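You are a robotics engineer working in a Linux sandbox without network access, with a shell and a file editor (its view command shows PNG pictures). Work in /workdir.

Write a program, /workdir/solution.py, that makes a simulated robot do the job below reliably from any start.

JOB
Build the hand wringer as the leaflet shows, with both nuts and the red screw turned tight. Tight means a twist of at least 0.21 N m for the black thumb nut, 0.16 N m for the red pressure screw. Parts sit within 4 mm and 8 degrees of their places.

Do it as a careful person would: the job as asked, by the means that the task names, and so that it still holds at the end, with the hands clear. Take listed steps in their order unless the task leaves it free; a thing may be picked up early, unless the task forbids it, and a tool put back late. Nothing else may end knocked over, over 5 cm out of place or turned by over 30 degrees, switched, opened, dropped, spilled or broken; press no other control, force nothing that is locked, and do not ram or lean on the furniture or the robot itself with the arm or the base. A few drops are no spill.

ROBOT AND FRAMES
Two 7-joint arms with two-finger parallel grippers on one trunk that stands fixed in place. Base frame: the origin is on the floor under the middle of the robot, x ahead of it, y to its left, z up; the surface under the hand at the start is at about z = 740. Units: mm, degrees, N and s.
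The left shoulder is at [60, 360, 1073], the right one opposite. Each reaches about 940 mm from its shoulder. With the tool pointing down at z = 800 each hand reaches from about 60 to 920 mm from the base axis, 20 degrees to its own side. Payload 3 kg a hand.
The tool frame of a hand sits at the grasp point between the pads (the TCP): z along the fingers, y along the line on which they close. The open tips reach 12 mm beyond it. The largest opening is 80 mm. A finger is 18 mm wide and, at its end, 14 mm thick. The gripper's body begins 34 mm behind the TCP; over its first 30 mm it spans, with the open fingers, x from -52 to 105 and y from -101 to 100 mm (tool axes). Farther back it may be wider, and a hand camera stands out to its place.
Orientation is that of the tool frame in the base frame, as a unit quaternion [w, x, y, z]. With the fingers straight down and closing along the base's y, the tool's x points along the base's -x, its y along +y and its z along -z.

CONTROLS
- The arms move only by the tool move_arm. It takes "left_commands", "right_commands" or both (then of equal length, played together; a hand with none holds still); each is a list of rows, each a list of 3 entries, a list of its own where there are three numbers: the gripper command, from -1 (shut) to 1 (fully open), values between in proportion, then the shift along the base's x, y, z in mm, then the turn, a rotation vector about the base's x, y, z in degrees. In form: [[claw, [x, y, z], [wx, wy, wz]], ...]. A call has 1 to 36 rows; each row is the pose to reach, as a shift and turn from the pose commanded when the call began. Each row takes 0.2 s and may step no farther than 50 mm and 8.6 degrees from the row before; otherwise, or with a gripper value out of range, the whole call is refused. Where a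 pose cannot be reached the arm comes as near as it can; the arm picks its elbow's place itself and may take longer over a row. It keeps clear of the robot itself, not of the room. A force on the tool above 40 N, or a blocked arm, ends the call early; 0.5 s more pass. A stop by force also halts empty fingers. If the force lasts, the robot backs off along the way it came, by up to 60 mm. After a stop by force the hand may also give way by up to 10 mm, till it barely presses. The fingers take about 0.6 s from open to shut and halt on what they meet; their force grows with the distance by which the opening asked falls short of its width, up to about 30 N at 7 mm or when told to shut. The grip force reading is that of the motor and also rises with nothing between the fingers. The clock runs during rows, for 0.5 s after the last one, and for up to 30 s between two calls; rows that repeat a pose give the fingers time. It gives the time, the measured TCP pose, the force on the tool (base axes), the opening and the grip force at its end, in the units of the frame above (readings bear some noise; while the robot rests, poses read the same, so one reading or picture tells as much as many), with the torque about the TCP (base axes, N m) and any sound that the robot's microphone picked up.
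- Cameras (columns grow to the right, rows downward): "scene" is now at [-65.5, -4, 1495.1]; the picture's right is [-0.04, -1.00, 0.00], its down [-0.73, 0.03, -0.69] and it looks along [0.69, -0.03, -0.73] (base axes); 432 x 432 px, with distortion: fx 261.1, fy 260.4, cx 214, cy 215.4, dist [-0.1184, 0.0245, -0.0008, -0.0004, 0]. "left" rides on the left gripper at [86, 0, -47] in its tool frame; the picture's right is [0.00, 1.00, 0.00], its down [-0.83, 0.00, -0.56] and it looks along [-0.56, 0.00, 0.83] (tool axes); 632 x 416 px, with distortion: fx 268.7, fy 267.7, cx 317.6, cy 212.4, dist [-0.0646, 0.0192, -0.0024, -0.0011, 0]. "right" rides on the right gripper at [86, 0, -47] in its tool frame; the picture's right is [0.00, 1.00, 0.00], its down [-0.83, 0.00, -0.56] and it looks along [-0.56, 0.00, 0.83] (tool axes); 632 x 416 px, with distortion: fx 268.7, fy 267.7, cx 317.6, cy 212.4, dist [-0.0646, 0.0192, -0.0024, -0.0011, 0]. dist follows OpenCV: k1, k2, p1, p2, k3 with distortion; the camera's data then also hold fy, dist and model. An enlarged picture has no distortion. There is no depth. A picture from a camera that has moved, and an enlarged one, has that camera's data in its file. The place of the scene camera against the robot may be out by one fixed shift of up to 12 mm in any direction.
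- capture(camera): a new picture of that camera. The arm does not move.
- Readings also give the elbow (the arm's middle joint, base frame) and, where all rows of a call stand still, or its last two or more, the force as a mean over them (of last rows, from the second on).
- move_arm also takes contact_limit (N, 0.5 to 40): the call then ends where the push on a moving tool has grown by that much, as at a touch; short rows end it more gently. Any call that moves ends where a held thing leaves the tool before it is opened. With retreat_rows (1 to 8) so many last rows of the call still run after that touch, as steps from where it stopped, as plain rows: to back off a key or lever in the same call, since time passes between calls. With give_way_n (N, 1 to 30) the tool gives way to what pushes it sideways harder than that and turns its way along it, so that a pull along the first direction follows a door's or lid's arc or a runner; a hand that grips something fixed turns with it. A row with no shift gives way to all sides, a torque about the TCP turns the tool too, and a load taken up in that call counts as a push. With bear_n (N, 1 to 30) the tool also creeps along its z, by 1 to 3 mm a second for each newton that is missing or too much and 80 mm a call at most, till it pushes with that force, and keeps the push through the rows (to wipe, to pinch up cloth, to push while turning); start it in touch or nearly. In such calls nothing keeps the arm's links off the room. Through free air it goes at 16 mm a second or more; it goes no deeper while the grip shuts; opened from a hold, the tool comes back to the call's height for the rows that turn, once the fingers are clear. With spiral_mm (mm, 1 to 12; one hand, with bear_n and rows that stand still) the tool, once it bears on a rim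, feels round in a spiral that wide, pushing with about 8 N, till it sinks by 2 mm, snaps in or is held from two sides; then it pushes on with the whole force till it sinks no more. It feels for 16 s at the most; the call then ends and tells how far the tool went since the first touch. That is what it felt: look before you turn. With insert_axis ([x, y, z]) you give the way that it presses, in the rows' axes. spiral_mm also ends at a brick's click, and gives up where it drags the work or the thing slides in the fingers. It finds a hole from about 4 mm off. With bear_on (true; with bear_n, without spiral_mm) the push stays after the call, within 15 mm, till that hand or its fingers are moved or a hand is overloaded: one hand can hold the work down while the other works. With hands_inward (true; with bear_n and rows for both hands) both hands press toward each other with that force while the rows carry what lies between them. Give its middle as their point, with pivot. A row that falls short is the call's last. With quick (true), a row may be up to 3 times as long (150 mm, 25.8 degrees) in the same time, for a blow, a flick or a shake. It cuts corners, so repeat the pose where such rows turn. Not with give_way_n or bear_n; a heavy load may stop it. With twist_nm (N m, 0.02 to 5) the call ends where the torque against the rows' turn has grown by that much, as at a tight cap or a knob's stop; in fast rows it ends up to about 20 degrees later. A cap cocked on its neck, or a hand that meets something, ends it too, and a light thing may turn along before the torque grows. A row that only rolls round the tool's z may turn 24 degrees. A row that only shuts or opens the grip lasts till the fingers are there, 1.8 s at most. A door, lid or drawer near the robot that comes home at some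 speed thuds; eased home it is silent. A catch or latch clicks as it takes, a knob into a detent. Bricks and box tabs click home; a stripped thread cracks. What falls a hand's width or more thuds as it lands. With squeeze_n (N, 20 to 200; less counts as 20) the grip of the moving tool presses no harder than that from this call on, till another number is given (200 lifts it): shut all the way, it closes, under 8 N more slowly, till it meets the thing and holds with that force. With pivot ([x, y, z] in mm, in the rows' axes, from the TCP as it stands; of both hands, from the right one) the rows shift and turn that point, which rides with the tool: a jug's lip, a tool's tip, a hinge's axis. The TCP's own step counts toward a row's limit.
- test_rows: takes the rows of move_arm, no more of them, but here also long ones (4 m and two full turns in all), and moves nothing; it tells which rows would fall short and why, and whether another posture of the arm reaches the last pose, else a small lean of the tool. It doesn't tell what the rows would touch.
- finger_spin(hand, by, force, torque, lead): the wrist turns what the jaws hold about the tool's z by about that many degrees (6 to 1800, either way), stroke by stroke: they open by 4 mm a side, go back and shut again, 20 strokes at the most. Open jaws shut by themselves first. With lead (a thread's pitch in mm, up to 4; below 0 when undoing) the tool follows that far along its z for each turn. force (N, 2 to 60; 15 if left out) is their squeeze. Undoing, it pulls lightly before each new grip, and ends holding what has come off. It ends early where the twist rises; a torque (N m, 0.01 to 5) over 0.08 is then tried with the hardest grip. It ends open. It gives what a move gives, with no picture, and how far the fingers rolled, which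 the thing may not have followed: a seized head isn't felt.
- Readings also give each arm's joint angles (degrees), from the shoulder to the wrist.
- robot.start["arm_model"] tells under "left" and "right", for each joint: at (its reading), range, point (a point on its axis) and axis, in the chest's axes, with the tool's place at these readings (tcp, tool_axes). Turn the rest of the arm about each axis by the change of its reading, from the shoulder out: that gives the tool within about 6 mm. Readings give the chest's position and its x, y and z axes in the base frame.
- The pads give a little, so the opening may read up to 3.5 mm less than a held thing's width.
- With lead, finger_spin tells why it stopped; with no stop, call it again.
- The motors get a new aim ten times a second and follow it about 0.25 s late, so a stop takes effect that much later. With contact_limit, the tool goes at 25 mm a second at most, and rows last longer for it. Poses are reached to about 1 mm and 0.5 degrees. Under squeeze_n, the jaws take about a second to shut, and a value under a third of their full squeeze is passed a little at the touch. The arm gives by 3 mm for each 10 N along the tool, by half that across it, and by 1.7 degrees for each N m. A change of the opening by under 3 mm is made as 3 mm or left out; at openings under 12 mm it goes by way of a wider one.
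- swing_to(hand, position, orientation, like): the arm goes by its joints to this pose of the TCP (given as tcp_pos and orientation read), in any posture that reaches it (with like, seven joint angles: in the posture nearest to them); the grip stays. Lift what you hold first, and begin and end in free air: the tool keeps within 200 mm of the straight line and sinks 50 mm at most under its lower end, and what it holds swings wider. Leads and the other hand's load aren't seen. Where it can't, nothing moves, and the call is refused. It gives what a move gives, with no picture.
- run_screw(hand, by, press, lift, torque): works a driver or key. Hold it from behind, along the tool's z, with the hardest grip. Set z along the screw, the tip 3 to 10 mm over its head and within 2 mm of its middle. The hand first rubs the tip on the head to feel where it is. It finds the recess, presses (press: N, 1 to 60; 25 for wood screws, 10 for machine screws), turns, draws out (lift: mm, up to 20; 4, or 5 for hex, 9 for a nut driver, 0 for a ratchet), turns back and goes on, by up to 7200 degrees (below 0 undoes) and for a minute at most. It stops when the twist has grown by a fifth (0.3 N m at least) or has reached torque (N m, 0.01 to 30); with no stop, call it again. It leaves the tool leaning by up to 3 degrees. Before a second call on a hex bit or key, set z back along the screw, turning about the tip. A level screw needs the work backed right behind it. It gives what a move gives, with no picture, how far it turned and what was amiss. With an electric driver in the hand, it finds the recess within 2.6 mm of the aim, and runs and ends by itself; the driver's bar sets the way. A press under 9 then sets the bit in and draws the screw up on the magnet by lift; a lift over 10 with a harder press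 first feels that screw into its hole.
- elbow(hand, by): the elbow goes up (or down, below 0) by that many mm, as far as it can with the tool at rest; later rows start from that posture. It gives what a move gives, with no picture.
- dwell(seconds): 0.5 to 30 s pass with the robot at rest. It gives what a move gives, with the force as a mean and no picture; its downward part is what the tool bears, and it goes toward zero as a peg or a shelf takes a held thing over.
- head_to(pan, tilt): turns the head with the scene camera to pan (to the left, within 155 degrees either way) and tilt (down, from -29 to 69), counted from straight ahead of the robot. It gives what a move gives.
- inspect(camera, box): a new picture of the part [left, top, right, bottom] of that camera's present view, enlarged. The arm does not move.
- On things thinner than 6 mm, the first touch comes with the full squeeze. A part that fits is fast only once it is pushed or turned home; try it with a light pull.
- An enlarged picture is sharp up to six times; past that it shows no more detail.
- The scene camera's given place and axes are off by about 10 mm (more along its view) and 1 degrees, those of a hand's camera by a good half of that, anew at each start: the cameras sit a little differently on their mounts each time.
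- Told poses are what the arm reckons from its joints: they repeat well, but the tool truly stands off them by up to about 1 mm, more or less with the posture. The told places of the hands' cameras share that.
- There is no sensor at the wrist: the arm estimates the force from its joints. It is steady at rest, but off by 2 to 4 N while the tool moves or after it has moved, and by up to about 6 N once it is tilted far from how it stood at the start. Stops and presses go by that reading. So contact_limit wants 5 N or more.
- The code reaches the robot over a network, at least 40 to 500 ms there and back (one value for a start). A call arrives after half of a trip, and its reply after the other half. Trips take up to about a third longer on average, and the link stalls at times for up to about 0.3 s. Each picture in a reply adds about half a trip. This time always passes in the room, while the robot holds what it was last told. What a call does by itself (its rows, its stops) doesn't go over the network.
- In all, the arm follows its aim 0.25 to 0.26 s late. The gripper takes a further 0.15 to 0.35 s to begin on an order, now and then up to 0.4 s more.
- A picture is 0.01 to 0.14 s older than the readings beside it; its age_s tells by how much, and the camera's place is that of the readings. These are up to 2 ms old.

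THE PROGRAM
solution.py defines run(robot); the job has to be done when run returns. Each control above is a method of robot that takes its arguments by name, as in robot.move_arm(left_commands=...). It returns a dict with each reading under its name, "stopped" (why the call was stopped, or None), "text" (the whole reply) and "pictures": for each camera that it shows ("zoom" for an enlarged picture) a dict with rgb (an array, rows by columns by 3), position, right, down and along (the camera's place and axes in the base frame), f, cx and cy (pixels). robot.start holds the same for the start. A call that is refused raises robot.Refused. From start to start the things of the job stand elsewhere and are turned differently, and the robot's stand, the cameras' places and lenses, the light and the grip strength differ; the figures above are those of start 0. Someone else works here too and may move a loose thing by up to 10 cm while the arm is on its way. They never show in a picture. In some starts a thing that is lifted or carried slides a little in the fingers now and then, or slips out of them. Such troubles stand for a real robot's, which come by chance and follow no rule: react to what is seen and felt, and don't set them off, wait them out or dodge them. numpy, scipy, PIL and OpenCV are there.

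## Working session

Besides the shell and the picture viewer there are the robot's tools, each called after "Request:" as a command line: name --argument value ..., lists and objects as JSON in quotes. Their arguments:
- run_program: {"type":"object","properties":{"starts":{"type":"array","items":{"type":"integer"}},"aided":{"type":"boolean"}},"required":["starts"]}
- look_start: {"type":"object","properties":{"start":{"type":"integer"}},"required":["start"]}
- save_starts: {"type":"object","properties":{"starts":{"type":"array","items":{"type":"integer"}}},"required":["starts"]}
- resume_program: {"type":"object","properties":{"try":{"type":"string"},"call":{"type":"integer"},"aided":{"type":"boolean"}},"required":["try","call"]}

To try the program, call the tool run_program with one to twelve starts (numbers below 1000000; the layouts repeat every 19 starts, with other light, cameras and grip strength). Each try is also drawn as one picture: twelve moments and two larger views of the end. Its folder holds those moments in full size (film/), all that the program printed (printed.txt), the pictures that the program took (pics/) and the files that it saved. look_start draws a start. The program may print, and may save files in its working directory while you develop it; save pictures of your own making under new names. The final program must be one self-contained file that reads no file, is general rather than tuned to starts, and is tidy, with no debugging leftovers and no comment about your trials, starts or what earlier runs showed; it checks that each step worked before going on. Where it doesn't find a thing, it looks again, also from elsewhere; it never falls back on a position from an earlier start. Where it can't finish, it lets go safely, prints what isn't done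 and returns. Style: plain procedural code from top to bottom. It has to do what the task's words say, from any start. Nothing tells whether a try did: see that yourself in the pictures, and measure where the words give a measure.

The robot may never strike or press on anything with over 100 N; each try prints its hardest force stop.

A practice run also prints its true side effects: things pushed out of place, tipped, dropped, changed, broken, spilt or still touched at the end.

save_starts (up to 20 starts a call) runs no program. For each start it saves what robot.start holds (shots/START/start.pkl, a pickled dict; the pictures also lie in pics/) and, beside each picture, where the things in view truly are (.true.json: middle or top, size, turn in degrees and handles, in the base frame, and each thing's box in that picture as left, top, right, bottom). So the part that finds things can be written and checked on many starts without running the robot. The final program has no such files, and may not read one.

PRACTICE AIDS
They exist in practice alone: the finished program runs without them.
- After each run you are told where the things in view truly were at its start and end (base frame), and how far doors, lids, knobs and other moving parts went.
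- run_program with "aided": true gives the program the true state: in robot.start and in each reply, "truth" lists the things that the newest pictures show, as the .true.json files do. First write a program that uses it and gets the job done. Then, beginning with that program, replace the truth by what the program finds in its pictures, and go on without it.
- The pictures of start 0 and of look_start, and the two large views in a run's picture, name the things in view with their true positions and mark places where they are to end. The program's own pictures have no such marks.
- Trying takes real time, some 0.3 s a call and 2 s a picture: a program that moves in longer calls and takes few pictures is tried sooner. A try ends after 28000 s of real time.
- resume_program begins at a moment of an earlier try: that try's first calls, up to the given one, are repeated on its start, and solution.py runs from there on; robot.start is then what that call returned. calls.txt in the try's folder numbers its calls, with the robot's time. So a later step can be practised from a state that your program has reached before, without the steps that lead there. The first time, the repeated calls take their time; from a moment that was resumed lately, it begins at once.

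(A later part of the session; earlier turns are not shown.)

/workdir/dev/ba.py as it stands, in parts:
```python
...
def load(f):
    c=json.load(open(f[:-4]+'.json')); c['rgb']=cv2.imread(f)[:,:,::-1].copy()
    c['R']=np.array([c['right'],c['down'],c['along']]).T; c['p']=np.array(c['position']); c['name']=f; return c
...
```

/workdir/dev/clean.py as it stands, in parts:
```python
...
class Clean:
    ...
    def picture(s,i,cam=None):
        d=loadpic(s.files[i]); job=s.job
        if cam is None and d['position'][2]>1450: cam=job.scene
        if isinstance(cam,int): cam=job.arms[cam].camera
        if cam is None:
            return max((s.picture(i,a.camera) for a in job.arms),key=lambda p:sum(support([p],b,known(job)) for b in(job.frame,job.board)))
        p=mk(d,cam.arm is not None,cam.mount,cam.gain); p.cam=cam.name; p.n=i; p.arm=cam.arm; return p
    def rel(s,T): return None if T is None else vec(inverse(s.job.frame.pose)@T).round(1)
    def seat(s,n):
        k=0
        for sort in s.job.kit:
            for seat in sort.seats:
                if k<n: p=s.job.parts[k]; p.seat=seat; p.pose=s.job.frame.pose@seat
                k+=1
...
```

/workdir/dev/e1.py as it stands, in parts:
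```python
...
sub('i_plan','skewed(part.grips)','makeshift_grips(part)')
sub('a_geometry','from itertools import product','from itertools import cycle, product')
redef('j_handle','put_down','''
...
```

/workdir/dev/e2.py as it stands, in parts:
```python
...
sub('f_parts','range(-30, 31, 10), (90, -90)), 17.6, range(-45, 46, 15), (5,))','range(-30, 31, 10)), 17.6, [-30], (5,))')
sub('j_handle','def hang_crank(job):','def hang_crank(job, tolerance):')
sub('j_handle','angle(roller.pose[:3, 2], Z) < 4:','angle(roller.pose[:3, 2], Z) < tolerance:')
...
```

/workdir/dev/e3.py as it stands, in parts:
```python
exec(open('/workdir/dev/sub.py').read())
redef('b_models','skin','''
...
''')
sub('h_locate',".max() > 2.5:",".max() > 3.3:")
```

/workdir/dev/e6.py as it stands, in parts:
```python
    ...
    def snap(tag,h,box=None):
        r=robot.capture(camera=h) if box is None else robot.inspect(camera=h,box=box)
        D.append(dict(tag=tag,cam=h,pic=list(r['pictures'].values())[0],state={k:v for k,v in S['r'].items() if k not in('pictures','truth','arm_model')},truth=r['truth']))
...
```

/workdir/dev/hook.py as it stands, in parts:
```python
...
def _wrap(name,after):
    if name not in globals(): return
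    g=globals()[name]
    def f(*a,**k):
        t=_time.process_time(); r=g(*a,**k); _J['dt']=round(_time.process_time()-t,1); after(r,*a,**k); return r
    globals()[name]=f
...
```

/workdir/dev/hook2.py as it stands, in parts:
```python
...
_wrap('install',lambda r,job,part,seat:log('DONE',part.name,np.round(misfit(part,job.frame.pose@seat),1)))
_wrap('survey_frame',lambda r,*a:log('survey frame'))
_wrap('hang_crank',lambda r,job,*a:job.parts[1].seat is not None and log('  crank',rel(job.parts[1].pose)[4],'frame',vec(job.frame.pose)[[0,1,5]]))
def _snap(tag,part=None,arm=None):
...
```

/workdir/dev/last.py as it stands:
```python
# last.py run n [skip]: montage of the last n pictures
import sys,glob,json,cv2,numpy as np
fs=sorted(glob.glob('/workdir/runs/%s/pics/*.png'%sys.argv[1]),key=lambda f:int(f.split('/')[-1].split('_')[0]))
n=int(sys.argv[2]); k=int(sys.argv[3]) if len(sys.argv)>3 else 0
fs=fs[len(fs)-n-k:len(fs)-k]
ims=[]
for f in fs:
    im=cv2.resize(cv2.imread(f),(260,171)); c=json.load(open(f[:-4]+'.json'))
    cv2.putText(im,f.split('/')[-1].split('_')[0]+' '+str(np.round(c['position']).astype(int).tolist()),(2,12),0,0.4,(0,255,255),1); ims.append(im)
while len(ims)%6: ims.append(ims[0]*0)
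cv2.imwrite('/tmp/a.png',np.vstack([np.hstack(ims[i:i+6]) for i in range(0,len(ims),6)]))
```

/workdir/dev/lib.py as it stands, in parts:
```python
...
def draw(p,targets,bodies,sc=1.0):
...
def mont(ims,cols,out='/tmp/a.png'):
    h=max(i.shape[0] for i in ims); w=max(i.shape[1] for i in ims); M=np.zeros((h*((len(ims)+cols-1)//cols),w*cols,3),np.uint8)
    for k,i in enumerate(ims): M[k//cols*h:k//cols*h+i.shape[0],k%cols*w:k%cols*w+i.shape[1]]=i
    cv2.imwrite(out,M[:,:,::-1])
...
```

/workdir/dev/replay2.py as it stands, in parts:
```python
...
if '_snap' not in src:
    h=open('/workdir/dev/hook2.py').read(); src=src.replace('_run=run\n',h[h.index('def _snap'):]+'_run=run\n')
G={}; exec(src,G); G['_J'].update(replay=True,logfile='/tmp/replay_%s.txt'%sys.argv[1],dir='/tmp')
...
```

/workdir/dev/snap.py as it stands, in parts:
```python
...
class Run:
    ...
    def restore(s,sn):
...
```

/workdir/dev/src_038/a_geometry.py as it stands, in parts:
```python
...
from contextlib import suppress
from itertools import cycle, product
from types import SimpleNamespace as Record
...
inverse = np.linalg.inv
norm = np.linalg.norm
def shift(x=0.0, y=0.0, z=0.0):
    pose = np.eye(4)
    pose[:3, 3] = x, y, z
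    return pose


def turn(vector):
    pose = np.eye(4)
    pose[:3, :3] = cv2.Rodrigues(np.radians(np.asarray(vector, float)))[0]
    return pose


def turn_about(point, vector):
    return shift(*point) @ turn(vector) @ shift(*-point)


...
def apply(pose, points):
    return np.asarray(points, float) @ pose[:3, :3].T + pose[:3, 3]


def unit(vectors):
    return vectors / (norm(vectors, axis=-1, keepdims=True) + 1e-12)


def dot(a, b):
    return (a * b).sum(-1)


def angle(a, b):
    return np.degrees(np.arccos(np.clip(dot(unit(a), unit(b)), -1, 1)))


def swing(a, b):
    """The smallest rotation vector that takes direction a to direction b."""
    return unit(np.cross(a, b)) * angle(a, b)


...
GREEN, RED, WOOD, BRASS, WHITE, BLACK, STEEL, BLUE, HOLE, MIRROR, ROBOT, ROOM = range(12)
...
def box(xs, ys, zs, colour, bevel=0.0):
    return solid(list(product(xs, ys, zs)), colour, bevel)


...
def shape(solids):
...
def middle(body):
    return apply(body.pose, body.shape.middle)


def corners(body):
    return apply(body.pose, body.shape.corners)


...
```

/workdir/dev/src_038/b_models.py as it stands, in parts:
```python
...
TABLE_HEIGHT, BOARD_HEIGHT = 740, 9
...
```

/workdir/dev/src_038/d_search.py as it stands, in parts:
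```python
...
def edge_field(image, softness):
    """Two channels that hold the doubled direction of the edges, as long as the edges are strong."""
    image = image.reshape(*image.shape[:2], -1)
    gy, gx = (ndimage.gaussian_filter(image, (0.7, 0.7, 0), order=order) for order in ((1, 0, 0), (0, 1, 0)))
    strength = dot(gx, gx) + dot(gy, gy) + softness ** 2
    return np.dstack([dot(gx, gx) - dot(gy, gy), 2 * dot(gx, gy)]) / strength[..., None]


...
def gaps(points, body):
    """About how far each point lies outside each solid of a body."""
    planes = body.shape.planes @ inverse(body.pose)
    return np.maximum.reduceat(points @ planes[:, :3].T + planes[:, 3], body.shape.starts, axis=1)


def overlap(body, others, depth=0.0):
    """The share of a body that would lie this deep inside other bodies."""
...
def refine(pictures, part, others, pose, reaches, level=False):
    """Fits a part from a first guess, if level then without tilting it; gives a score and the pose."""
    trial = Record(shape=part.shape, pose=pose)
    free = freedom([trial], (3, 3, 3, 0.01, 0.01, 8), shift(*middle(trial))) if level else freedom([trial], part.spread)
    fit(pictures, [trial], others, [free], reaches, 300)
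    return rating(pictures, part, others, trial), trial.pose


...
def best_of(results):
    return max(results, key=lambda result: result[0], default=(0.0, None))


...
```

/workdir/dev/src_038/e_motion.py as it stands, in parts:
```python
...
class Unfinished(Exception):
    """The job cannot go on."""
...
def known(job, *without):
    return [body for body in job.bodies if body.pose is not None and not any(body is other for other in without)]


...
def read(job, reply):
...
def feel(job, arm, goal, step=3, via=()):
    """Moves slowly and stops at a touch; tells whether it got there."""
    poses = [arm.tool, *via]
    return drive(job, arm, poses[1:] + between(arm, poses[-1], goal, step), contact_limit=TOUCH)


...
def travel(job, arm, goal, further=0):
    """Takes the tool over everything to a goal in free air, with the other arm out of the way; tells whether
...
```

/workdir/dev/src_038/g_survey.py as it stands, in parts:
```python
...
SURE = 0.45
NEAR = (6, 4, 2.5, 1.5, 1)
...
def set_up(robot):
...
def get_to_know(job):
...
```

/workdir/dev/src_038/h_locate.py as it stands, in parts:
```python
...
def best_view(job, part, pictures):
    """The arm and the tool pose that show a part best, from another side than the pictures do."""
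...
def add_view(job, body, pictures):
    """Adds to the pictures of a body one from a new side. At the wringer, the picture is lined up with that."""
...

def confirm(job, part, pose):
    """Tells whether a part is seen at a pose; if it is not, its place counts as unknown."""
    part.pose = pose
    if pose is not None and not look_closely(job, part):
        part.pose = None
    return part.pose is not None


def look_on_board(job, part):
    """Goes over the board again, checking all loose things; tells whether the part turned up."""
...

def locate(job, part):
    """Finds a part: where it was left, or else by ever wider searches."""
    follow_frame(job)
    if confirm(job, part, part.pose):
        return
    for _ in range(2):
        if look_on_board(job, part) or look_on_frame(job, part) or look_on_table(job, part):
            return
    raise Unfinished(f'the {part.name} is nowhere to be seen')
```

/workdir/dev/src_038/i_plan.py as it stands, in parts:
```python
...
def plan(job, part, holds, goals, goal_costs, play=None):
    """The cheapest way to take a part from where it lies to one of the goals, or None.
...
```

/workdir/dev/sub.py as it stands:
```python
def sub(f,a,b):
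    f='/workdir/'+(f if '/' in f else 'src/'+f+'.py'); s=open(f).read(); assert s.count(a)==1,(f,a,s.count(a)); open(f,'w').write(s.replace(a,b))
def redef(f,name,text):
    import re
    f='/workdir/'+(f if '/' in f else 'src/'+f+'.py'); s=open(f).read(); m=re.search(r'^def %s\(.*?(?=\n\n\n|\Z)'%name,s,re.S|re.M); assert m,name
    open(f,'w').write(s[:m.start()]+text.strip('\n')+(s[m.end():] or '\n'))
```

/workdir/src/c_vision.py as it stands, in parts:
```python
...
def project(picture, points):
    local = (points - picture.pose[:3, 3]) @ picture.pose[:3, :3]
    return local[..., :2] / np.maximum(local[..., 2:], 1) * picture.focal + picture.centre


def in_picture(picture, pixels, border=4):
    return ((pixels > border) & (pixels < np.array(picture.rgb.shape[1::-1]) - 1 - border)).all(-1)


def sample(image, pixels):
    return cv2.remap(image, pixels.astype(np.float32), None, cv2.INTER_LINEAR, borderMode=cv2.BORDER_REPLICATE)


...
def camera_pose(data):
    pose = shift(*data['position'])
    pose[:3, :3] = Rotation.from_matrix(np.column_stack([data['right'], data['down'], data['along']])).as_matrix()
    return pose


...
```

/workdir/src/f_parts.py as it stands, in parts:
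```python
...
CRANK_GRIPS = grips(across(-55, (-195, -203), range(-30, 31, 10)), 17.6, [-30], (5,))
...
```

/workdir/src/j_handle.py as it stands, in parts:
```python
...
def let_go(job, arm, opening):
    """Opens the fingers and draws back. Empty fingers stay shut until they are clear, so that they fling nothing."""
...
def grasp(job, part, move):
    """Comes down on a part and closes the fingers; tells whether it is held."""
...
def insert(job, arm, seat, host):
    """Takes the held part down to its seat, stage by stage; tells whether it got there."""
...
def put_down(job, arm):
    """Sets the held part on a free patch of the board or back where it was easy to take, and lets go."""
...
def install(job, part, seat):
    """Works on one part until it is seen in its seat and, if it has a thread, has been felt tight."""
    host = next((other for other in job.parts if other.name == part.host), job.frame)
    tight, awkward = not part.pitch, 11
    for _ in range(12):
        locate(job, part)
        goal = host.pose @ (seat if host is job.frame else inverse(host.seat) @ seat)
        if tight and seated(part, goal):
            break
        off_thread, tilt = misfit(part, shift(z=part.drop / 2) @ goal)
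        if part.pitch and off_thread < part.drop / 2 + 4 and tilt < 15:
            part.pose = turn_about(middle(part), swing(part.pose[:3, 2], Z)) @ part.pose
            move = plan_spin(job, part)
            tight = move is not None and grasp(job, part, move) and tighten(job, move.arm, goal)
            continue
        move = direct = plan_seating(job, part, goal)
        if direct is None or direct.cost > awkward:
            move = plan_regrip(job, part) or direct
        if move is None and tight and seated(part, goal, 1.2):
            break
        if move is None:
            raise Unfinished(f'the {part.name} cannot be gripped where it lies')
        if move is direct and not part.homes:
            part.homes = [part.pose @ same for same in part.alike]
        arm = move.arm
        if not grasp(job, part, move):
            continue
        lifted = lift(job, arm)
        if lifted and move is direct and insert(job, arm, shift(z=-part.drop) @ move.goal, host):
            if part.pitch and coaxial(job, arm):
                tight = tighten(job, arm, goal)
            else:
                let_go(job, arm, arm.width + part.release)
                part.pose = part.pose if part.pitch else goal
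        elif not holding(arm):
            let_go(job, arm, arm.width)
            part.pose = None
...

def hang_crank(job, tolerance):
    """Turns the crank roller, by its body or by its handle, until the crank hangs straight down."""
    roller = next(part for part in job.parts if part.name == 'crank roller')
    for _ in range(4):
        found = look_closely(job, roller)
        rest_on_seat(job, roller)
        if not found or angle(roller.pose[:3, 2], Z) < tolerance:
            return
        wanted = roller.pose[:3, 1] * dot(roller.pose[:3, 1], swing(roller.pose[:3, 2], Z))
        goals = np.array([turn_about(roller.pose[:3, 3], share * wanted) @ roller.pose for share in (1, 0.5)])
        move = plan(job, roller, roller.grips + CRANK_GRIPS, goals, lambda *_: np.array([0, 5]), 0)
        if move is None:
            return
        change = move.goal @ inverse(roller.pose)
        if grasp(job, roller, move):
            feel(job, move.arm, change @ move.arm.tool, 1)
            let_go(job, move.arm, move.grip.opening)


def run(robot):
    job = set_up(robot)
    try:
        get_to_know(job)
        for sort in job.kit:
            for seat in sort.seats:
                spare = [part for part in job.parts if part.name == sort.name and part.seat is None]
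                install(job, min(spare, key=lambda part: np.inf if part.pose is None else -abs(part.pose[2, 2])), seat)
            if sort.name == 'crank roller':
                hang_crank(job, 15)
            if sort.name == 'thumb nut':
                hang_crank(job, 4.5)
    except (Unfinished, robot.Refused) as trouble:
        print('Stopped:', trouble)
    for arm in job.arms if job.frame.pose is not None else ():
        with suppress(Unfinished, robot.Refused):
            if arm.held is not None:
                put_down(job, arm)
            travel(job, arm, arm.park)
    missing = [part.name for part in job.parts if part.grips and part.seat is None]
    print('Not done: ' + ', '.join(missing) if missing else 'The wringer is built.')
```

```bash
cd /workdir; grep -h -A0 "crank" runs/03[127]_*/log.txt | grep -v "DONE\|stock" | awk '{$2="";print}' | cut -c1-170 | grep -v "^[0-9]\{3\}\.[0-9]  look.*-15[01]\|plan crank roller.* w 42 .*pick \[-1[45]" | head -70; cat > dev/r3.py <<'E'
exec(open('/workdir/dev/clean.py').read())
r=Clean(sys.argv[1]); job=r.job; r.seat(4); roller=job.parts[1]; seat=roller.pose
crank=Record(shape=shape(roller.shape.solids[-2:]),pose=seat,spread=(0.5,2,0.5,0.2,8,0.2),small=False)
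others=[job.frame,job.board]+job.parts[2:4]
for i in r.ids[25:]:
    d=json.load(open(r.files[i][:-4]+'.json')); T=camera_pose(d); l=apply(inverse(T),middle(crank)); u=l[:2]/l[2]*d['f']+(d['cx'],d['cy'])
    if l[2]<0 or not(20<u[0]<610 and 20<u[1]<400) or d['position'][2]>1400: continue
    p=r.picture(i); s,pose=best_of(refine([p],crank,others,seat@turn(a*Y),NEAR) for a in range(-60,61,10))
    print(i,p.cam,round(s,2),r.rel(pose))
E
export OMP_NUM_THREADS=1; python3 dev/r3.py 038_start430 > /tmp/o1 & python3 dev/r3.py 038_start434 > /tmp/o2; wait; cat /tmp/o1; echo; cat /tmp/o2
```

```text
-- 
200.3  look crank roller True [-149.3 15.3 21.5 -0. 77.9 -0. ] 0.79 1.4
-- 
258.9  look crank roller True [ 0.2 1. 79.9 -0.2 1.7 0. ] 0.91 1.8
-- 
270.1  look crank roller True [ 0.4 1. 77.9 -0.2 1.7 0. ] 0.81 2.0
270.1  crank 1.7 frame [514.59 100.76 0.08]
-- 
1416.0  look crank roller True [ 1. 0.7 77.6 -0.5 4.3 0.1] 0.79 1.7
1416.0  crank 4.3 frame [514.59 100.76 0.08]
-- 
-- 
-- 
-- 
373.3  look crank roller True [-0.3 0.2 76.9 -0.1 27.8 -0.2] 0.73 1.6
383.8  look crank roller True [-0.5 -0. 77.7 0.1 30. 0.1] 0.92 1.7
383.8  plan crank roller left 2.3 w 42 56 pick [ 1. -0.1 80.4 -23.4 23.6 -87.6] put [ -0.5 -0.1 80.8 0.2 0. -89.9] 0.3
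-- 
409.4  look crank roller True [ 0.7 0.6 77.8 -0.2 12. 0. ] 0.86 1.5
409.4  crank 12.0 frame [564.52 49.13 -0.06]
-- 
1654.5  look crank roller True [ 0.9 0.3 77.8 -0.2 12.2 0. ] 0.82 1.7
1654.5  plan crank roller right 21.2 w 17.6 31.6 pick [ -8.8 -205.4 28.9 39.4 -6. 80.9] put [ 2. -205.4 27.9 30.7 -15.6 85. ] 0.3
-- 
1690.2  look crank roller True [-1. 0.6 77. -0.5 0.5 0.6] 0.87 2.2
1690.2  crank 0.5 frame [564.63 49.12 -0.07]
-- 
-- 
182.0  look crank roller True [-149.9 15. 21. -0.1 77.8 -0.1] 0.84 1.4
-- 
-- 
-- 
348.6  look crank roller True [-1.2 0.2 78.2 -0.2 -1. 0.1] 0.67 4.2
-- 
361.7  look crank roller True [-1.1 0.8 77.3 -0.3 31.7 -0.1] 0.86 1.7
361.7  plan crank roller right 2.4 w 42 56 pick [ 0.5 0.9 80.4 24.6 25.1 87.4] put [-1.1 0.9 80.8 -0.3 0.2 89.9] 0.3
-- 
391.2  look crank roller True [-0.7 0.6 77.6 -0.1 0.8 0.1] 0.79 1.7
391.2  crank 0.8 frame [564.66 -49. -0.01]
-- 
1486.3  look crank roller True [ 1.5 1. 76.5 -0.5 12. -0.3] 0.8 1.6
1486.3  plan crank roller right 20.4 w 17.6 31.6 pick [ -9.2 -196.9 29.8 39. -6. 80.7] put [ 1.4 -196.9 28.9 30.4 -15.4 84.7] 0.3
-- 
1519.0  look crank roller True [ 0.6 0.8 77.3 -0.4 0.2 0.1] 0.83 1.6
1519.0  crank 0.2 frame [564.66 -49. -0.01]
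-- 
-- 
-- 
254.4  look crank roller True [ 0.6 0. 77.5 -0.2 -10.4 0.2] 0.78 1.6
-- 
266.0  look crank roller True [ 0.8 0. 77.7 -0.2 -11.1 -0. ] 0.81 1.4
266.0  crank -11.1 frame [565.75 50.09 -0.06]
-- 
1488.8  look crank roller True [ 1.4 0.1 77. -0.4 -9.7 0.2] 0.86 1.7
1488.8  plan crank roller right 19.3 w 17.6 31.6 pick [ 12. -197.8 29.3 30.8 -15.1 85. ] put [ 3.4 -197.8 28.4 37.8 -7.4 81.8] 0.2
-- 
1526.2  look crank roller True [ 0.9 -0.4 77.5 -0.3 -0.1 0. ] 0.78 2.1
1526.2  crank -0.1 frame [565.81 49.84 -0.04]
-- 
-- 
227.4  look crank roller True [-149.9 15.5 21.3 -0. 77.9 -0. ] 0.81 1.4
-- 
317.3  look crank roller True [-0.8 -0.1 77.1 -0.2 1.4 0.1] 0.67 3.5
-- 
343.7  look crank roller True [-0.9 0.2 77.7 -0. -2.3 0. ] 0.54 7.5
343.7  crank -2.3 frame [514.51 -50.55 -0. ]
-- 
1705.2  look crank roller True [-0.6 0.1 78.2 -0.1 30.1 -0.1] 0.8 1.9
1705.2  plan crank roller right 26.1 w 17.6 31.6 pick [ -26.8 -205.4 34.6 38. -7.7 81.6] put [ -14.6 -205.4 29.3 27.2 -19.5 86.4] 0.3
-- 
115 right 0.12 [  0.    0.3  77.8   0.  -50.5  -0. ]
128 left 0.0 [ -0.    0.   77.8   0.  -40.   -0. ]
132 left 0.0 [  0.    0.   77.8   0.  -40.    0. ]
135 left 0.0 [  0.   -0.   77.8  -0.  -50.    0. ]
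138 left 0.0 [ 0.   0.  77.8  0.  60.   0. ]
144 left 0.0 [  0.    0.   77.8   0.  -10.    0. ]
147 left 0.0 [ 0.  -0.  77.8 -0.  50.   0. ]
150 left 0.01 [ 0.   0.  77.8  0.  10.   0. ]
164 right 0.9 [-0.1 -0.6 77.8 -0.  30.8 -0. ]
168 right 0.94 [-0.7 -0.6 78.3 -0.2 29.2 -0.3]
171 right 0.8 [-0.7 -0.7 78.3  0.  29.7 -0.3]
177 right 0.91 [-0.1 -0.5 77.8 -0.  31.   0.1]
180 right 0.69 [ 0.1 -0.6 77.9 -0.  32.3  0. ]
200 left 0.04 [ 0.   0.1 77.8  0.  59.4  0. ]
203 left 0.22 [-0.  -0.1 77.8 -0.  51.6 -0. ]
206 left 0.0 [  0.    0.   77.8  -0.  -60.    0. ]
212 left 0.69 [ 0.2 -0.8 77.8 -0.  30.5  0.1]
246 right 0.89 [ 0.2 -1.5 77.9 -0.  29.8  0.1]
248 right 0.89 [-0.  -0.7 77.8  0.  29.1  0. ]
251 right 0.9 [-0.2 -1.4 77.8  0.  29.4 -0.1]
271 left 0.09 [-0.  -0.2 77.8 -0.  -7.1 -0. ]
274 left 0.85 [ -0.2   0.7  77.4   0.1 -52.1  -0.2]
277 left 0.87 [ -0.1   0.   77.7   0.  -43.7  -0.1]
280 left 0.75 [ -0.2   0.5  77.4   0.1 -49.4  -0.2]
285 left 0.0 [  0.    0.   77.8  -0.  -60.    0. ]
291 left 0.3 [ -0.    0.9  77.7   0.  -20.1  -0. ]
293 left 0.77 [ 0.7 -1.4 77.3  0.1 28.4  0.3]
310 left 0.0 [ -0.   -0.   77.8  -0.  -60.   -0. ]
313 left 0.0 [-0.   0.  77.8  0.  50.  -0. ]
316 left 0.0 [-0.  -0.  77.8 -0.  10.  -0. ]
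321 left 0.0 [ -0.   -0.   77.8  -0.  -50.    0. ]
324 left 0.0 [  0.    0.   77.8   0.  -50.    0. ]
327 left 0.0 [ -0.   -0.   77.8  -0.  -40.   -0. ]
331 left 0.0 [ -0.    0.   77.8  -0.  -50.   -0. ]
337 left 0.23 [ 0.  -1.3 77.9 -0.1 32.5  0. ]
382 right 0.98 [ 0.2 -0.6 78.  -0.1 32.4  0.1]
412 right 0.9 [ 0.1 -1.5 77.8  0.  32.   0. ]
414 right 0.87 [-0.  -0.8 77.7  0.  31.8  0. ]
417 right 0.89 [-0.2 -1.5 77.7  0.  32.1 -0.1]
480 right 0.89 [ 0.3 -1.3 77.7  0.  32.4  0.1]
482 right 0.88 [-0.  -0.8 77.7  0.  31.7  0. ]
485 right 0.88 [-0.1 -1.4 77.7  0.  32.3 -0. ]
540 right 1.0 [-0.  -2.1 77.9 -0.1 31.3 -0. ]
580 right 0.84 [-0.  -1.8 77.4  0.1 32.5 -0. ]
610 right 1.0 [-0.1 -0.8 77.8 -0.  31.5 -0. ]
618 right 0.93 [ 0.1 -1.  78.  -0.  31.8  0.1]
884 right 0.84 [ 0.6 -0.6 77.1  0.  33.7  0.2]
887 right 0.91 [-0.3 -0.2 78.1 -0.1 32.  -0.1]
890 right 0.07 [ -0.1  -0.7  77.7   0.  -26.   -0.1]
929 right 0.39 [-0.  -0.6 77.8 -0.  31.8 -0. ]

173 right 0.75 [  0.1  -0.3  77.9  -0.1 -11.5   0. ]
176 right 0.89 [ -0.   -0.5  77.8  -0.1 -11.2   0. ]
179 right 0.86 [ -0.3  -0.   77.9  -0.1 -12.3  -0.2]
181 right 0.83 [  0.6  -0.2  77.9  -0.2 -11.2   0.1]
200 left 0.75 [-0.  -0.  77.8 -0.  22.1 -0. ]
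220 left 0.51 [  0.   -1.9  77.9  -0.1 -10.8   0. ]
254 right 0.67 [  0.1  -1.2  77.8   0.  -12.    0. ]
256 right 0.84 [  0.1  -0.4  77.8   0.  -11.7   0. ]
259 right 0.82 [  0.1  -0.9  77.7   0.  -10.8   0.1]
278 left 0.03 [ -0.    0.   77.8   0.  -60.   -0. ]
281 left 0.49 [ -0.1   0.5  77.6   0.1 -51.7  -0.1]
284 left 0.53 [ -0.2   0.5  77.5   0.1 -49.   -0.1]
287 left 0.58 [ -0.2   0.5  77.5   0.1 -49.2  -0.1]
292 left 0.0 [ -0.    0.   77.8   0.  -60.   -0. ]
298 left 0.36 [-0.1 -2.  77.9 -0.  18.1 -0. ]
300 left 0.72 [  0.5  -0.7  78.   -0.1 -11.3   0.2]
317 left 0.0 [-0.  -0.  77.8 -0.  60.  -0. ]
320 left 0.0 [ -0.   -0.   77.8  -0.  -30.   -0. ]
323 left 0.0 [  0.    0.   77.8   0.  -30.    0. ]
326 left 0.0 [ -0.    0.   77.8  -0.  -30.   -0. ]
332 left 0.05 [  0.    0.   77.8   0.  -61.    0. ]
335 left 0.05 [  0.    0.   77.8   0.  -60.6   0. ]
338 left 0.03 [  0.    0.2  77.8   0.  -59.9   0. ]
342 left 0.03 [  0.    0.1  77.8   0.  -58.8  -0. ]
348 left 0.06 [ 0.  -0.4 77.8 -0.  50.9  0. ]
383 right 0.61 [  0.1  -1.   77.8   0.  -11.5   0. ]
385 right 0.83 [  0.1  -0.4  77.8  -0.  -11.8   0. ]
388 right 0.83 [  0.   -0.8  77.7   0.  -10.8   0. ]
430 left 0.09 [  0.   -0.6  77.8  -0.  -54.7   0. ]
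509 left 0.17 [  0.1   3.6  77.7   0.1 -41.9   0. ]
557 right 0.7 [-0.  -1.3 77.9 -0.1 -7.9 -0. ]
599 right 0.54 [ 0.  -0.4 77.9 -0.  -9.3  0. ]
633 right 0.85 [-0.2 -0.8 77.9 -0.1 -8.2 -0. ]
792 right 0.81 [ 0.5  0.  78.1 -0.2 -9.   0. ]
795 right 0.71 [ 0.1 -0.7 77.8 -0.  -8.7  0. ]
797 right 0.72 [ -0.   -1.6  78.1  -0.3 -10.3  -0. ]
807 right 0.73 [ 0.  -0.6 77.9 -0.2 -2.2 -0.1]
811 right 0.85 [-0.4 -0.6 77.9 -0.  -1.6 -0.1]
918 left 0.04 [-0.  -0.  77.8 -0.  40.  -0. ]
```

```bash
cd /workdir; python3 - <<'E'
exec(open('/workdir/dev/sub.py').read())
sub('h_locate','''def confirm(job, part, pose):''','''def find_crank(job, roller):
    """Looks from two sides or more which way the crank of the seated roller points; tells whether it was seen."""
    seat, others, pictures = job.frame.pose @ roller.seat, known(job, roller), []
    crank = Record(shape=shape(roller.shape.solids[-2:]), spread=(0.5, 2, 0.3, 0.2, 8, 0.2), small=False)
    sweep = Record(shape=shape([box((-55, 55), (-215, -150), (-64, 0), ROOM)]), pose=seat)
    for _ in range(4):
        add_view(job, sweep, pictures)
        if len(pictures) > 1:
            score, pose = best_of(refine(pictures, crank, others, seat @ turn(a * Y), NEAR) for a in range(-99, 100, 9))
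            if score > SURE:
                roller.pose = pose
                return True
    return False


def confirm(job, part, pose):''')
sub('h_locate','''def locate(job, part):''','''def look_afresh(job, part):
    """Searches the board anew, in case the part or what seems to be in its way has been mistaken."""
    pose, part.pose = part.pose, None
    if not look_on_board(job, part):
        part.pose = pose


def locate(job, part):''')
redef('j_handle','hang_crank','''
def hang_crank(job, tolerance):
    """Turns the crank roller, by its body or by its handle, until the crank is seen to hang straight down;
    tells whether it does."""
    roller = next(part for part in job.parts if part.name == 'crank roller')
    for _ in range(6):
        if not find_crank(job, roller):
            break
        if angle(roller.pose[:3, 2], Z) < tolerance:
            return True
        wanted = roller.pose[:3, 1] * dot(roller.pose[:3, 1], swing(roller.pose[:3, 2], Z))
        goals = np.array([turn_about(roller.pose[:3, 3], share * wanted) @ roller.pose for share in (1, 0.5)])
        move = plan(job, roller, roller.grips + CRANK_GRIPS, goals, lambda *_: np.array([0, 5]), 0)
        if move is None:
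            break
        change = move.goal @ inverse(roller.pose)
        if grasp(job, roller, move):
            feel(job, move.arm, change @ move.arm.tool, 1)
            let_go(job, move.arm, move.grip.opening)
    return False
''')
redef('j_handle','run','''
def run(robot):
    job, hanging = set_up(robot), False
    try:
        get_to_know(job)
        for sort in job.kit:
            for seat in sort.seats:
                spare = [part for part in job.parts if part.name == sort.name and part.seat is None]
                install(job, min(spare, key=lambda part: np.inf if part.pose is None else -abs(part.pose[2, 2])), seat)
            if sort.name == 'crank roller':
                hang_crank(job, 15)
            if sort.name == 'thumb nut':
                hang_crank(job, 4.5)
        hanging = hang_crank(job, 6.5)
    except (Unfinished, robot.Refused) as trouble:
        print('Stopped:', trouble)
    for arm in job.arms if job.frame.pose is not None else ():
        with suppress(Unfinished, robot.Refused):
            if arm.held is not None:
                put_down(job, arm)
            travel(job, arm, arm.park)
    missing = [part.name for part in job.parts if part.grips and part.seat is None]
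    missing += [] if hanging else ['turning the crank straight down']
    print('Not done: ' + ', '.join(missing) if missing else 'The wringer is built.')
''')
sub('j_handle','''    tight, awkward = not part.pitch, 11
    for _ in range(12):
        locate(job, part)
''','''    tight, awkward, misses = not part.pitch, 11, 0
    for _ in range(14):
        if misses >= 3:
            look_afresh(job, part)
            misses = -np.inf
        locate(job, part)
''')
sub('j_handle','''        if move is None:
            raise Unfinished(f'the {part.name} cannot be gripped where it lies')
''','''        if move is None and misses < 0:
            raise Unfinished(f'the {part.name} cannot be gripped where it lies')
        if move is None:
            misses += 2
            continue
''')
sub('j_handle','''        if not grasp(job, part, move):
            continue
''','''        if not grasp(job, part, move):
            misses += 1
            continue
''')
sub('dev/hook2.py',"_wrap('survey_frame'","_wrap('find_crank',lambda r,job,roller:log('find crank',r,rel(roller.pose),_J['dt']))\n_wrap('look_afresh',lambda r,*a:log('AFRESH'))\n_wrap('survey_frame'")
E
cat > dev/r4.py <<'E'
# can the crank be turned home from each angle, in each layout?
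exec(open('/workdir/dev/snap.py').read())
for d in sorted(glob.glob('/workdir/runs/'+sys.argv[1])):
    r=Run(os.path.basename(d)); job,part,arm=r.restore(r.S[-1]); roller=job.parts[1]; seat=job.frame.pose@roller.seat; out=[]
    for a in(-60,-42,-30,-12,12,30,42,60):
        roller.pose=seat@turn(a*Y)
        wanted = roller.pose[:3, 1] * dot(roller.pose[:3, 1], swing(roller.pose[:3, 2], Z))
        goals = np.array([turn_about(roller.pose[:3, 3], share * wanted) @ roller.pose for share in (1, 0.5)])
        move = plan(job, roller, CRANK_GRIPS, goals, lambda *_: np.array([0, 5]), 0)
        out.append(move and round(float(move.cost)))
    sweep = Record(shape=shape([box((-55, 55), (-215, -150), (-64, 0), ROOM)]), pose=seat); ps=[]
    for k in range(2):
        a,t=best_view(job,sweep,ps); ps.append(Record(arm=a,pose=t@a.camera.place))
    print(d[-3:],job.frame.pose[:2,3].round(),out,a.name,[r.rel(p.pose)[:3] for p in ps],flush=True)
E
OMP_NUM_THREADS=1 python3 dev/r4.py '037_start4*'
```

```text
412 [515. -50.] [None, 26, 22, 21, 21, 26, 25, 24] right [array([  76.8, -315.7,  199.8]), array([-144.8, -235.3,  199.5])]
413 [615.  -0.] [31, 24, 20, 20, 23, 25, 25, 23] right [array([ 144.4, -235.5,  199.8]), array([ -77.3, -315.7,  199.6])]
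414 [515.   1.] [None, 27, 23, 21, 22, 26, 26, 25] right [array([ 154. , -182.4,  199.6]), array([ -26.7, -333.9,  199.8])]
415 [516.   0.] [None, 27, 23, 21, 21, 26, 25, 25] right [array([ 154.3, -183.1,  199.3]), array([ -26.8, -334.1,  199.7])]
416 [665.  51.] [29, 23, 20, 20, 23, 26, 24, 23] right [array([  77.1, -315.6,  199.8]), array([-144.6, -235.3,  199.6])]
417 [564.  50.] [None, 26, 22, 21, 23, 27, 25, 24] right [array([ -77.2, -315.7,  199.6]), array([ 144.3, -235.1,  200. ])]
418 [515.   1.] [None, 27, 23, 21, 22, 26, 26, 25] right [array([  77. , -315.4,  200. ]), array([-144.7, -235.2,  199.6])]
419 [515.   0.] [None, 27, 23, 21, 22, 26, 26, 25] right [array([  77.1, -315.7,  199.7]), array([-144.5, -235.1,  199.8])]
420 [514. -50.] [None, 26, 22, 21, 21, 26, 25, 24] right [array([ 153.5, -182.5,  200.1]), array([ -27.1, -334. ,  199.7])]
421 [615.   0.] [31, 24, 20, 20, 23, 25, 25, 23] right [array([  26.6, -334. ,  199.8]), array([ 153.7, -182.4,  199.9])]
422 [565. -50.] [32, 25, 21, 20, 21, 25, 24, 23] right [array([ 153.7, -182.6,  199.9]), array([ -26.9, -334.1,  199.6])]
423 [515.  -0.] [None, 27, 23, 21, 22, 28, 26, 25] right [array([ 153.9, -182.9,  199.7]), array([ -26.9, -334.2,  199.5])]
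```

```bash
cd /workdir; python3 - <<'E'
exec(open('/workdir/dev/sub.py').read())
sub('j_handle','''        if misses >= 3:
            look_afresh(job, part)
            misses = -np.inf
''','')
sub('j_handle','''        if move is None and misses < 0:
            raise Unfinished(f'the {part.name} cannot be gripped where it lies')
        if move is None:
            misses += 2
            continue
        if move is direct and not part.homes:
            part.homes = [part.pose @ same for same in part.alike]
        arm = move.arm
        if not grasp(job, part, move):
            misses += 1
            continue
''','''        if move is None or not grasp(job, part, move):
            misses += 1
            if misses % 4 == 3:
                look_afresh(job, part)
            continue
        if move is direct and not part.homes:
            part.homes = [part.pose @ same for same in part.alike]
        arm = move.arm
''')
E
python3 dev/last.py 038_start432 30 70
```

```text
(no output)
```

View /tmp/a.png

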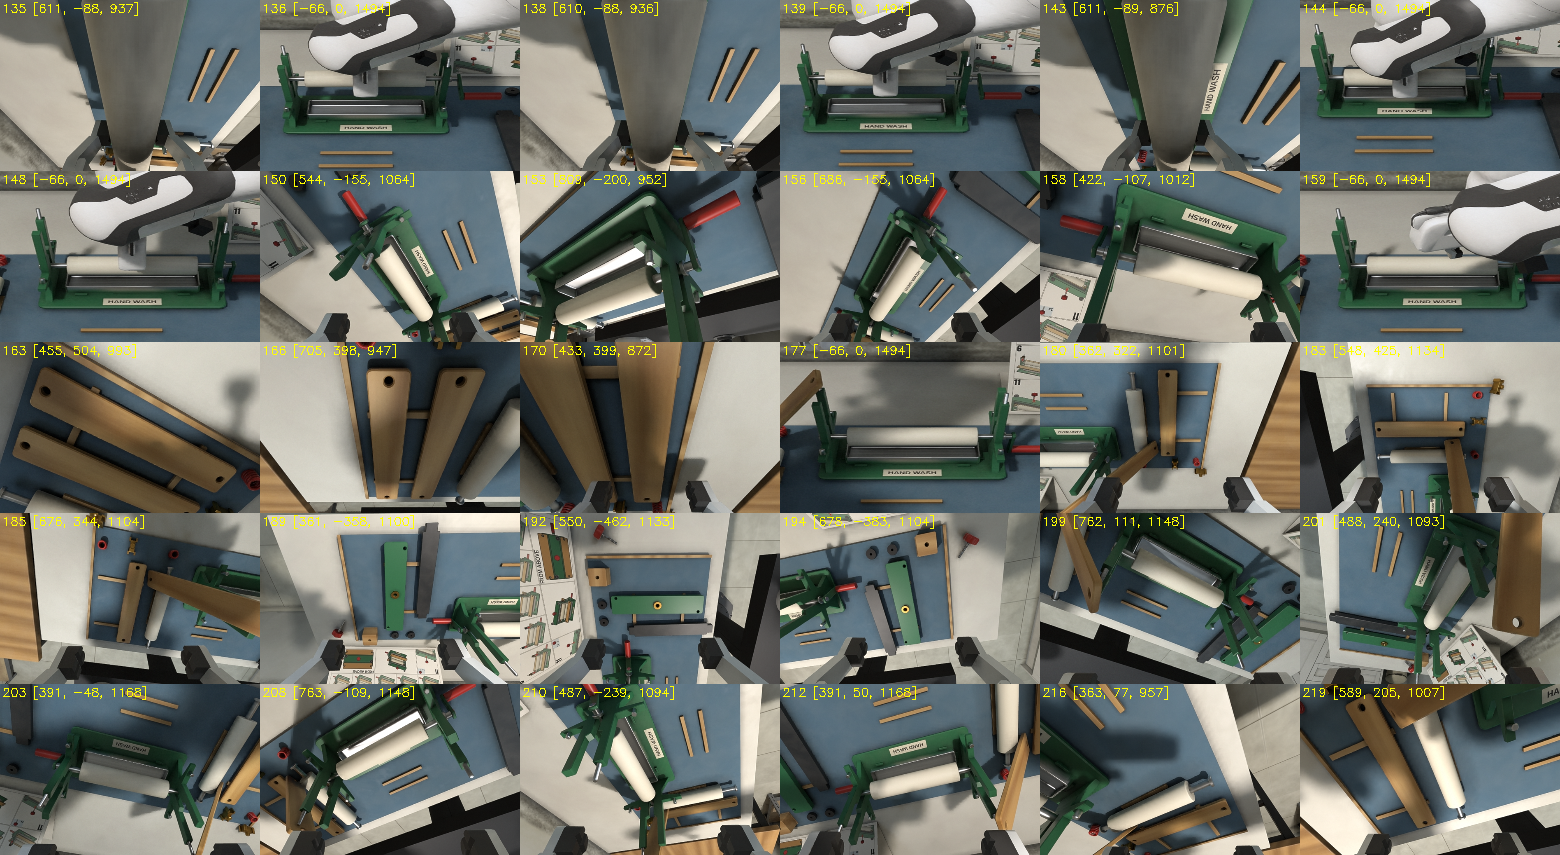

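```bash
cd /workdir; python3 - <<'E'
exec(open('/workdir/dev/sub.py').read())
sub('a_geometry','from itertools import cycle, product','from itertools import cycle, permutations, product')
s=open('src/d_search.py').read().rstrip('\n')+'''


def edge_votes(pictures, points, ways):
    """For rows of points: in how many pictures, on average, an edge runs through them in these directions."""
    votes = np.zeros(points.shape[:2])
    for picture in pictures:
        pixels = project(picture, points)
        x, y = unit(project(picture, points + ways) - pixels).transpose(2, 0, 1)
        agreement = dot(sample(picture.field, pixels), np.dstack([y * y - x * x, -2 * x * y]))
        votes += in_picture(picture, pixels) * agreement.clip(0) ** 2
    return votes.mean(1)


def straight_edges(picture):
    """Pairs of rays through the ends of the long straight edges in a picture."""
    detector, image = cv2.createLineSegmentDetector(), np.uint8(16 * picture.rgb.clip(0, 250) ** 0.5)
    found = [detector.detect(image[..., channel].copy())[0] for channel in (0, 2)]
    ends = np.vstack([np.zeros((0, 1, 4))] + [some for some in found if some is not None]).reshape(-1, 2, 2)
    ends = (ends[norm(ends[:, 0] - ends[:, 1], axis=1) > 45] - picture.centre) / picture.focal
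    return np.insert(ends, 2, 1, axis=2) @ picture.pose[:3, :3].T


def stray_edges(pictures, others, count):
    """The end points of the clearest straight edges over the table that belong to no known body."""
    lines = [np.zeros((0, 2, 3))]
    for (eye, rays), (second, bounds) in permutations([(p.pose[:3, 3], straight_edges(p)) for p in pictures], 2):
        normals = np.cross(bounds[:, 0], bounds[:, 1])
        depths = (normals @ (second - eye) / (rays @ normals.T + 1e-9)).transpose(0, 2, 1)
        ends = eye + rays[:, None] * depths[..., None]
        sight, length = ends.mean(2) - second, norm(ends[:, :, 0] - ends[:, :, 1], axis=2)
        inside = dot(np.cross(bounds[:, 0], sight), np.cross(sight, bounds[:, 1])) > 0
        inside &= (np.abs(ends - (600, 0, TABLE_HEIGHT + 155)) < (450, 700, 150)).all((2, 3))
        lines.append(ends[inside & (length > 80) & (length < 300)])
    lines = np.vstack(lines)[:30000]
    for other in others:
        lines = lines[gaps(lines.mean(1), other).min(1) > 5]
    if len(lines) == 0:
        return []
    points = np.linspace(lines[:, 0], lines[:, 1], 16, axis=1)
    ways = unit(lines[:, 1:] - lines[:, :1])
    scores = (edge_votes(pictures, points, ways) - 1) * norm(lines[:, 0] - lines[:, 1], axis=1) ** 0.5
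    best = []
    while len(best) < count and scores.max() > 0:
        k = scores.argmax()
        best.append(lines[k])
        scores[norm(np.cross(lines - lines[k, 0], ways[k]), axis=2).max(1) < 7] = 0
    return best


def search_aslant(pictures, part, others):
    """The best score and pose for a long part that may lean any way: it is rolled round and slid along each
    stray edge."""
    for picture in pictures:
        picture.field = edge_field(cv2.GaussianBlur(np.log(picture.rgb + 25), (0, 0), 1), 0.04)
    form, poses = part.shape, []
    edges = form.edges[::len(form.edges) // 150]
    body = np.vstack([piece.corners for piece in form.solids if np.ptp(piece.corners[:, 1]) > 150])
    ribs = [body[(body @ (side, 0, 1)).argmax()] * (1, 0, 1) for side in (1, -1)]
    for ends in stray_edges(pictures, others, 10):
        axes = shift(*ends.mean(0)) @ turn(swing(Y, ends[1] - ends[0]))
        slack = max(0, form.high[1] - norm(ends[1] - ends[0]) / 2) + 12
        slides = np.array([axes @ shift(y=y) for y in np.arange(-slack, slack, 4)])
        rolls = np.array([turn(a * Y) @ shift(*-rib) for a, rib in product(range(0, 360, 6), ribs)])
        trials = (slides[:, None] @ rolls).reshape(-1, 4, 4)
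        points, ways = (edges[:, k:k + 3] @ trials[:, :3, :3].transpose(0, 2, 1) for k in (0, 3))
        votes = edge_votes(pictures, points + trials[:, None, :3, 3], ways)
        if overlap(Record(shape=form, pose=trials[votes.argmax()]), others, 3) < 0.2:
            poses.append((votes.max(), trials[votes.argmax()]))
    centre = Z * (body[:, 2].min() + body[:, 2].max()) / 2
    likeliest = [pose @ turn_about(centre, 180 * axis) for _, pose in sorted(poses, key=lambda trial: -trial[0])[:4]
                 for axis in (0 * X, X, Y, Z)]
    return best_of(refine(pictures, part, others, pose, (10, 7, 4, 2.5, 1.5)) for pose in likeliest)


'''
open('src/d_search.py','w').write(s)
E
cat > dev/r5.py <<'E'
exec(open('/workdir/dev/clean.py').read())
if sys.argv[1]=='432':
    r=Clean('038_start432'); job=r.job; r.seat(2); part=job.parts[2]; ids=[180,183,185,189,192,194,199,201,203,208,210,212]
else:
    r=Clean('038_start435'); job=r.job; part=job.parts[0]; ids=[80,82,85,91,93,96,102,104,107,111,114,117]
part.pose=None
ps=[r.picture(i,k//3%2) for k,i in enumerate(ids)]
for loose in job.parts:
    if loose.seat is None and loose.pose is not None:
        s,pose=refine(ps[:6],loose,known(job,loose),loose.pose,NEAR)
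        if s<=SURE: print('lost',loose.name,s)
        loose.pose=pose if s>SURE else None
if sys.argv[0].endswith('r5.py'):
    _s=stray_edges
    def stray_edges(*a):
        t=time.time(); L=_s(*a); print('edges',time.time()-t); [print('  ',apply(inverse(job.frame.pose),l).round().ravel()) for l in L]; return L
    _r=refine
    def refine(*a):
        x=_r(*a); print('   refine',round(x[0],2),r.rel(x[1]),x[1][:3,2]); return x
    t=time.time(); s,part.pose=search_aslant(ps,part,known(job)); print(s,r.rel(part.pose),middle(part),time.time()-t)
    mont([draw(p,[part],known(job),0.6) for p in ps],4,'/tmp/a%s.png'%sys.argv[1])
E
export OMP_NUM_THREADS=1; python3 dev/r5.py 432 > /tmp/o1 2>&1 & python3 dev/r5.py 435 > /tmp/o2 2>&1; wait; cat /tmp/o1 /tmp/o2; python3 -c "
import cv2,numpy as np
cv2.imwrite('/tmp/a.png',np.vstack([cv2.imread('/tmp/a43%d.png'%k) for k in (2,5)]))"
```

```text
edges 1.7155871391296387
   [-166.  -42.    8. -165.   74.    8.]
   [-173.   73.    7. -173.  -43.    8.]
   [-128.  -43.   15. -128.   72.   15.]
   [-166.  -41.    9. -165.   81.   15.]
   [-165.   74.   17. -165.  -39.   17.]
   [-66.  44.  16. -66. -44.  17.]
   [-25.  95.  81. -26. -92.  83.]
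   [-135.   77.   12. -135.  -37.   12.]
   [  70. -107.   19.   71.   92.   18.]
   [  74.   95.   14.   76. -133.   12.]
   refine -0.26 [ 46.5   1.9   2.2   0.6 -18.1  -1.1] [-0.31 -0.01  0.95]
   refine -0.25 [  43.7    1.6   10.9 -177.1    1.6  -28.2] [ 0.31  0.01 -0.95]
   refine -0.29 [ 44.   -0.4  11.6   1.5 161.9   1.3] [ 0.31  0.01 -0.95]
   refine -0.3 [ 46.4   4.4   2.3 -28.2  -1.2 177. ] [-0.31 -0.01  0.95]
   refine 0.03 [  98.8  -15.4   11.3  -13.8    1.6 -178.4] [ 0.16 -0.02  0.99]
   refine 0.03 [ 102.6  -18.4   18.2    2.  -171.1   -2.5] [-0.16  0.03 -0.99]
   refine 0.03 [ 101.5  -18.8   17.2 -178.1   -2.5   13.8] [-0.16  0.02 -0.99]
   refine 0.03 [100.9 -18.    8.5   1.5   8.8   1.4] [ 0.16 -0.03  0.99]
   refine -0.02 [-149.    94.3   -2.6    5.4   -0.5  179.9] [ 0.06 -0.01  1.  ]
   refine -0.21 [-149.6   94.9    4.7    0.9 -176.5    1.3] [-0.06 -0.01 -1.  ]
   refine -0.02 [-149.    94.2    5.7  179.6    0.5   -5.4] [-0.06 -0.   -1.  ]
   refine -0.02 [-149.3   94.6   -3.1    0.1    3.4    0.1] [ 0.06 -0.    1.  ]
   refine 0.29 [-169.    93.8  -17.6   -0.4   77.9   -0. ] [0.98 0.   0.21]
   refine 0.28 [-160.    93.6  -15.5  139.8    0.1 -113. ] [-0.98 -0.   -0.21]
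   refine 0.28 [-160.    93.7  -15.5    0.1 -102.1    0.3] [-0.98 -0.   -0.21]
   refine 0.28 [-169.    93.7  -17.5 -113.2   -0.4 -140. ] [0.98 0.   0.21]
0.29167183126606094 [-169.    93.8  -17.6   -0.4   77.9   -0. ] [449.6   94.69 732.04] 21.505470275878906
edges 1.2006502151489258
   [ -37.   -7.   48. -204. -103.   70.]
   [-135. -124.   51.   -8.  -51.   34.]
   [-130.  -31.   39. -129.   88.   37.]
   [-118.  105.    4. -118.  -58.    6.]
   [-133.  -62.   34. -125.  124.   46.]
   [-123.  -24.   23. -123.   92.   24.]
   [-120.  104.   13. -118.  -59.    5.]
   [-127.  100.   39. -129.  -47.   48.]
   [-176.  120.   23. -176.  -61.   23.]
   [-140.  -50.   66. -140.  106.   67.]
   refine 0.72 [-112.8  -72.2   32.     4.1   21.8  -60.6] [ 0.27 -0.24  0.93]
   refine 0.38 [-107.6  -77.9   55.1 -148.9   88.1   31.6] [-0.27  0.24 -0.93]
   refine 0.38 [-108.2  -78.2   55.4  -81.1 -137.1   -5.9] [-0.27  0.24 -0.93]
   refine 0.72 [-112.8  -72.1   32.    25.    -4.7  117. ] [ 0.27 -0.24  0.93]
   refine 0.71 [-111.6  -74.7   30.6   17.2   -0.1  118.4] [ 0.21 -0.13  0.97]
   refine 0.52 [-108.3  -76.3   59.2  -84.4 -143.9    0.4] [-0.2   0.11 -0.97]
   refine 0.52 [-108.3  -76.3   59.1  154.1  -90.3  -20.6] [-0.2   0.11 -0.97]
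   refine 0.71 [-111.6  -74.7   30.6    0.1   15.   -60.6] [ 0.21 -0.13  0.97]
0.718312945994535 [-112.8  -72.1   32.    25.    -4.7  117. ] [555.36 -24.6  791.73] 10.6571524143219
```

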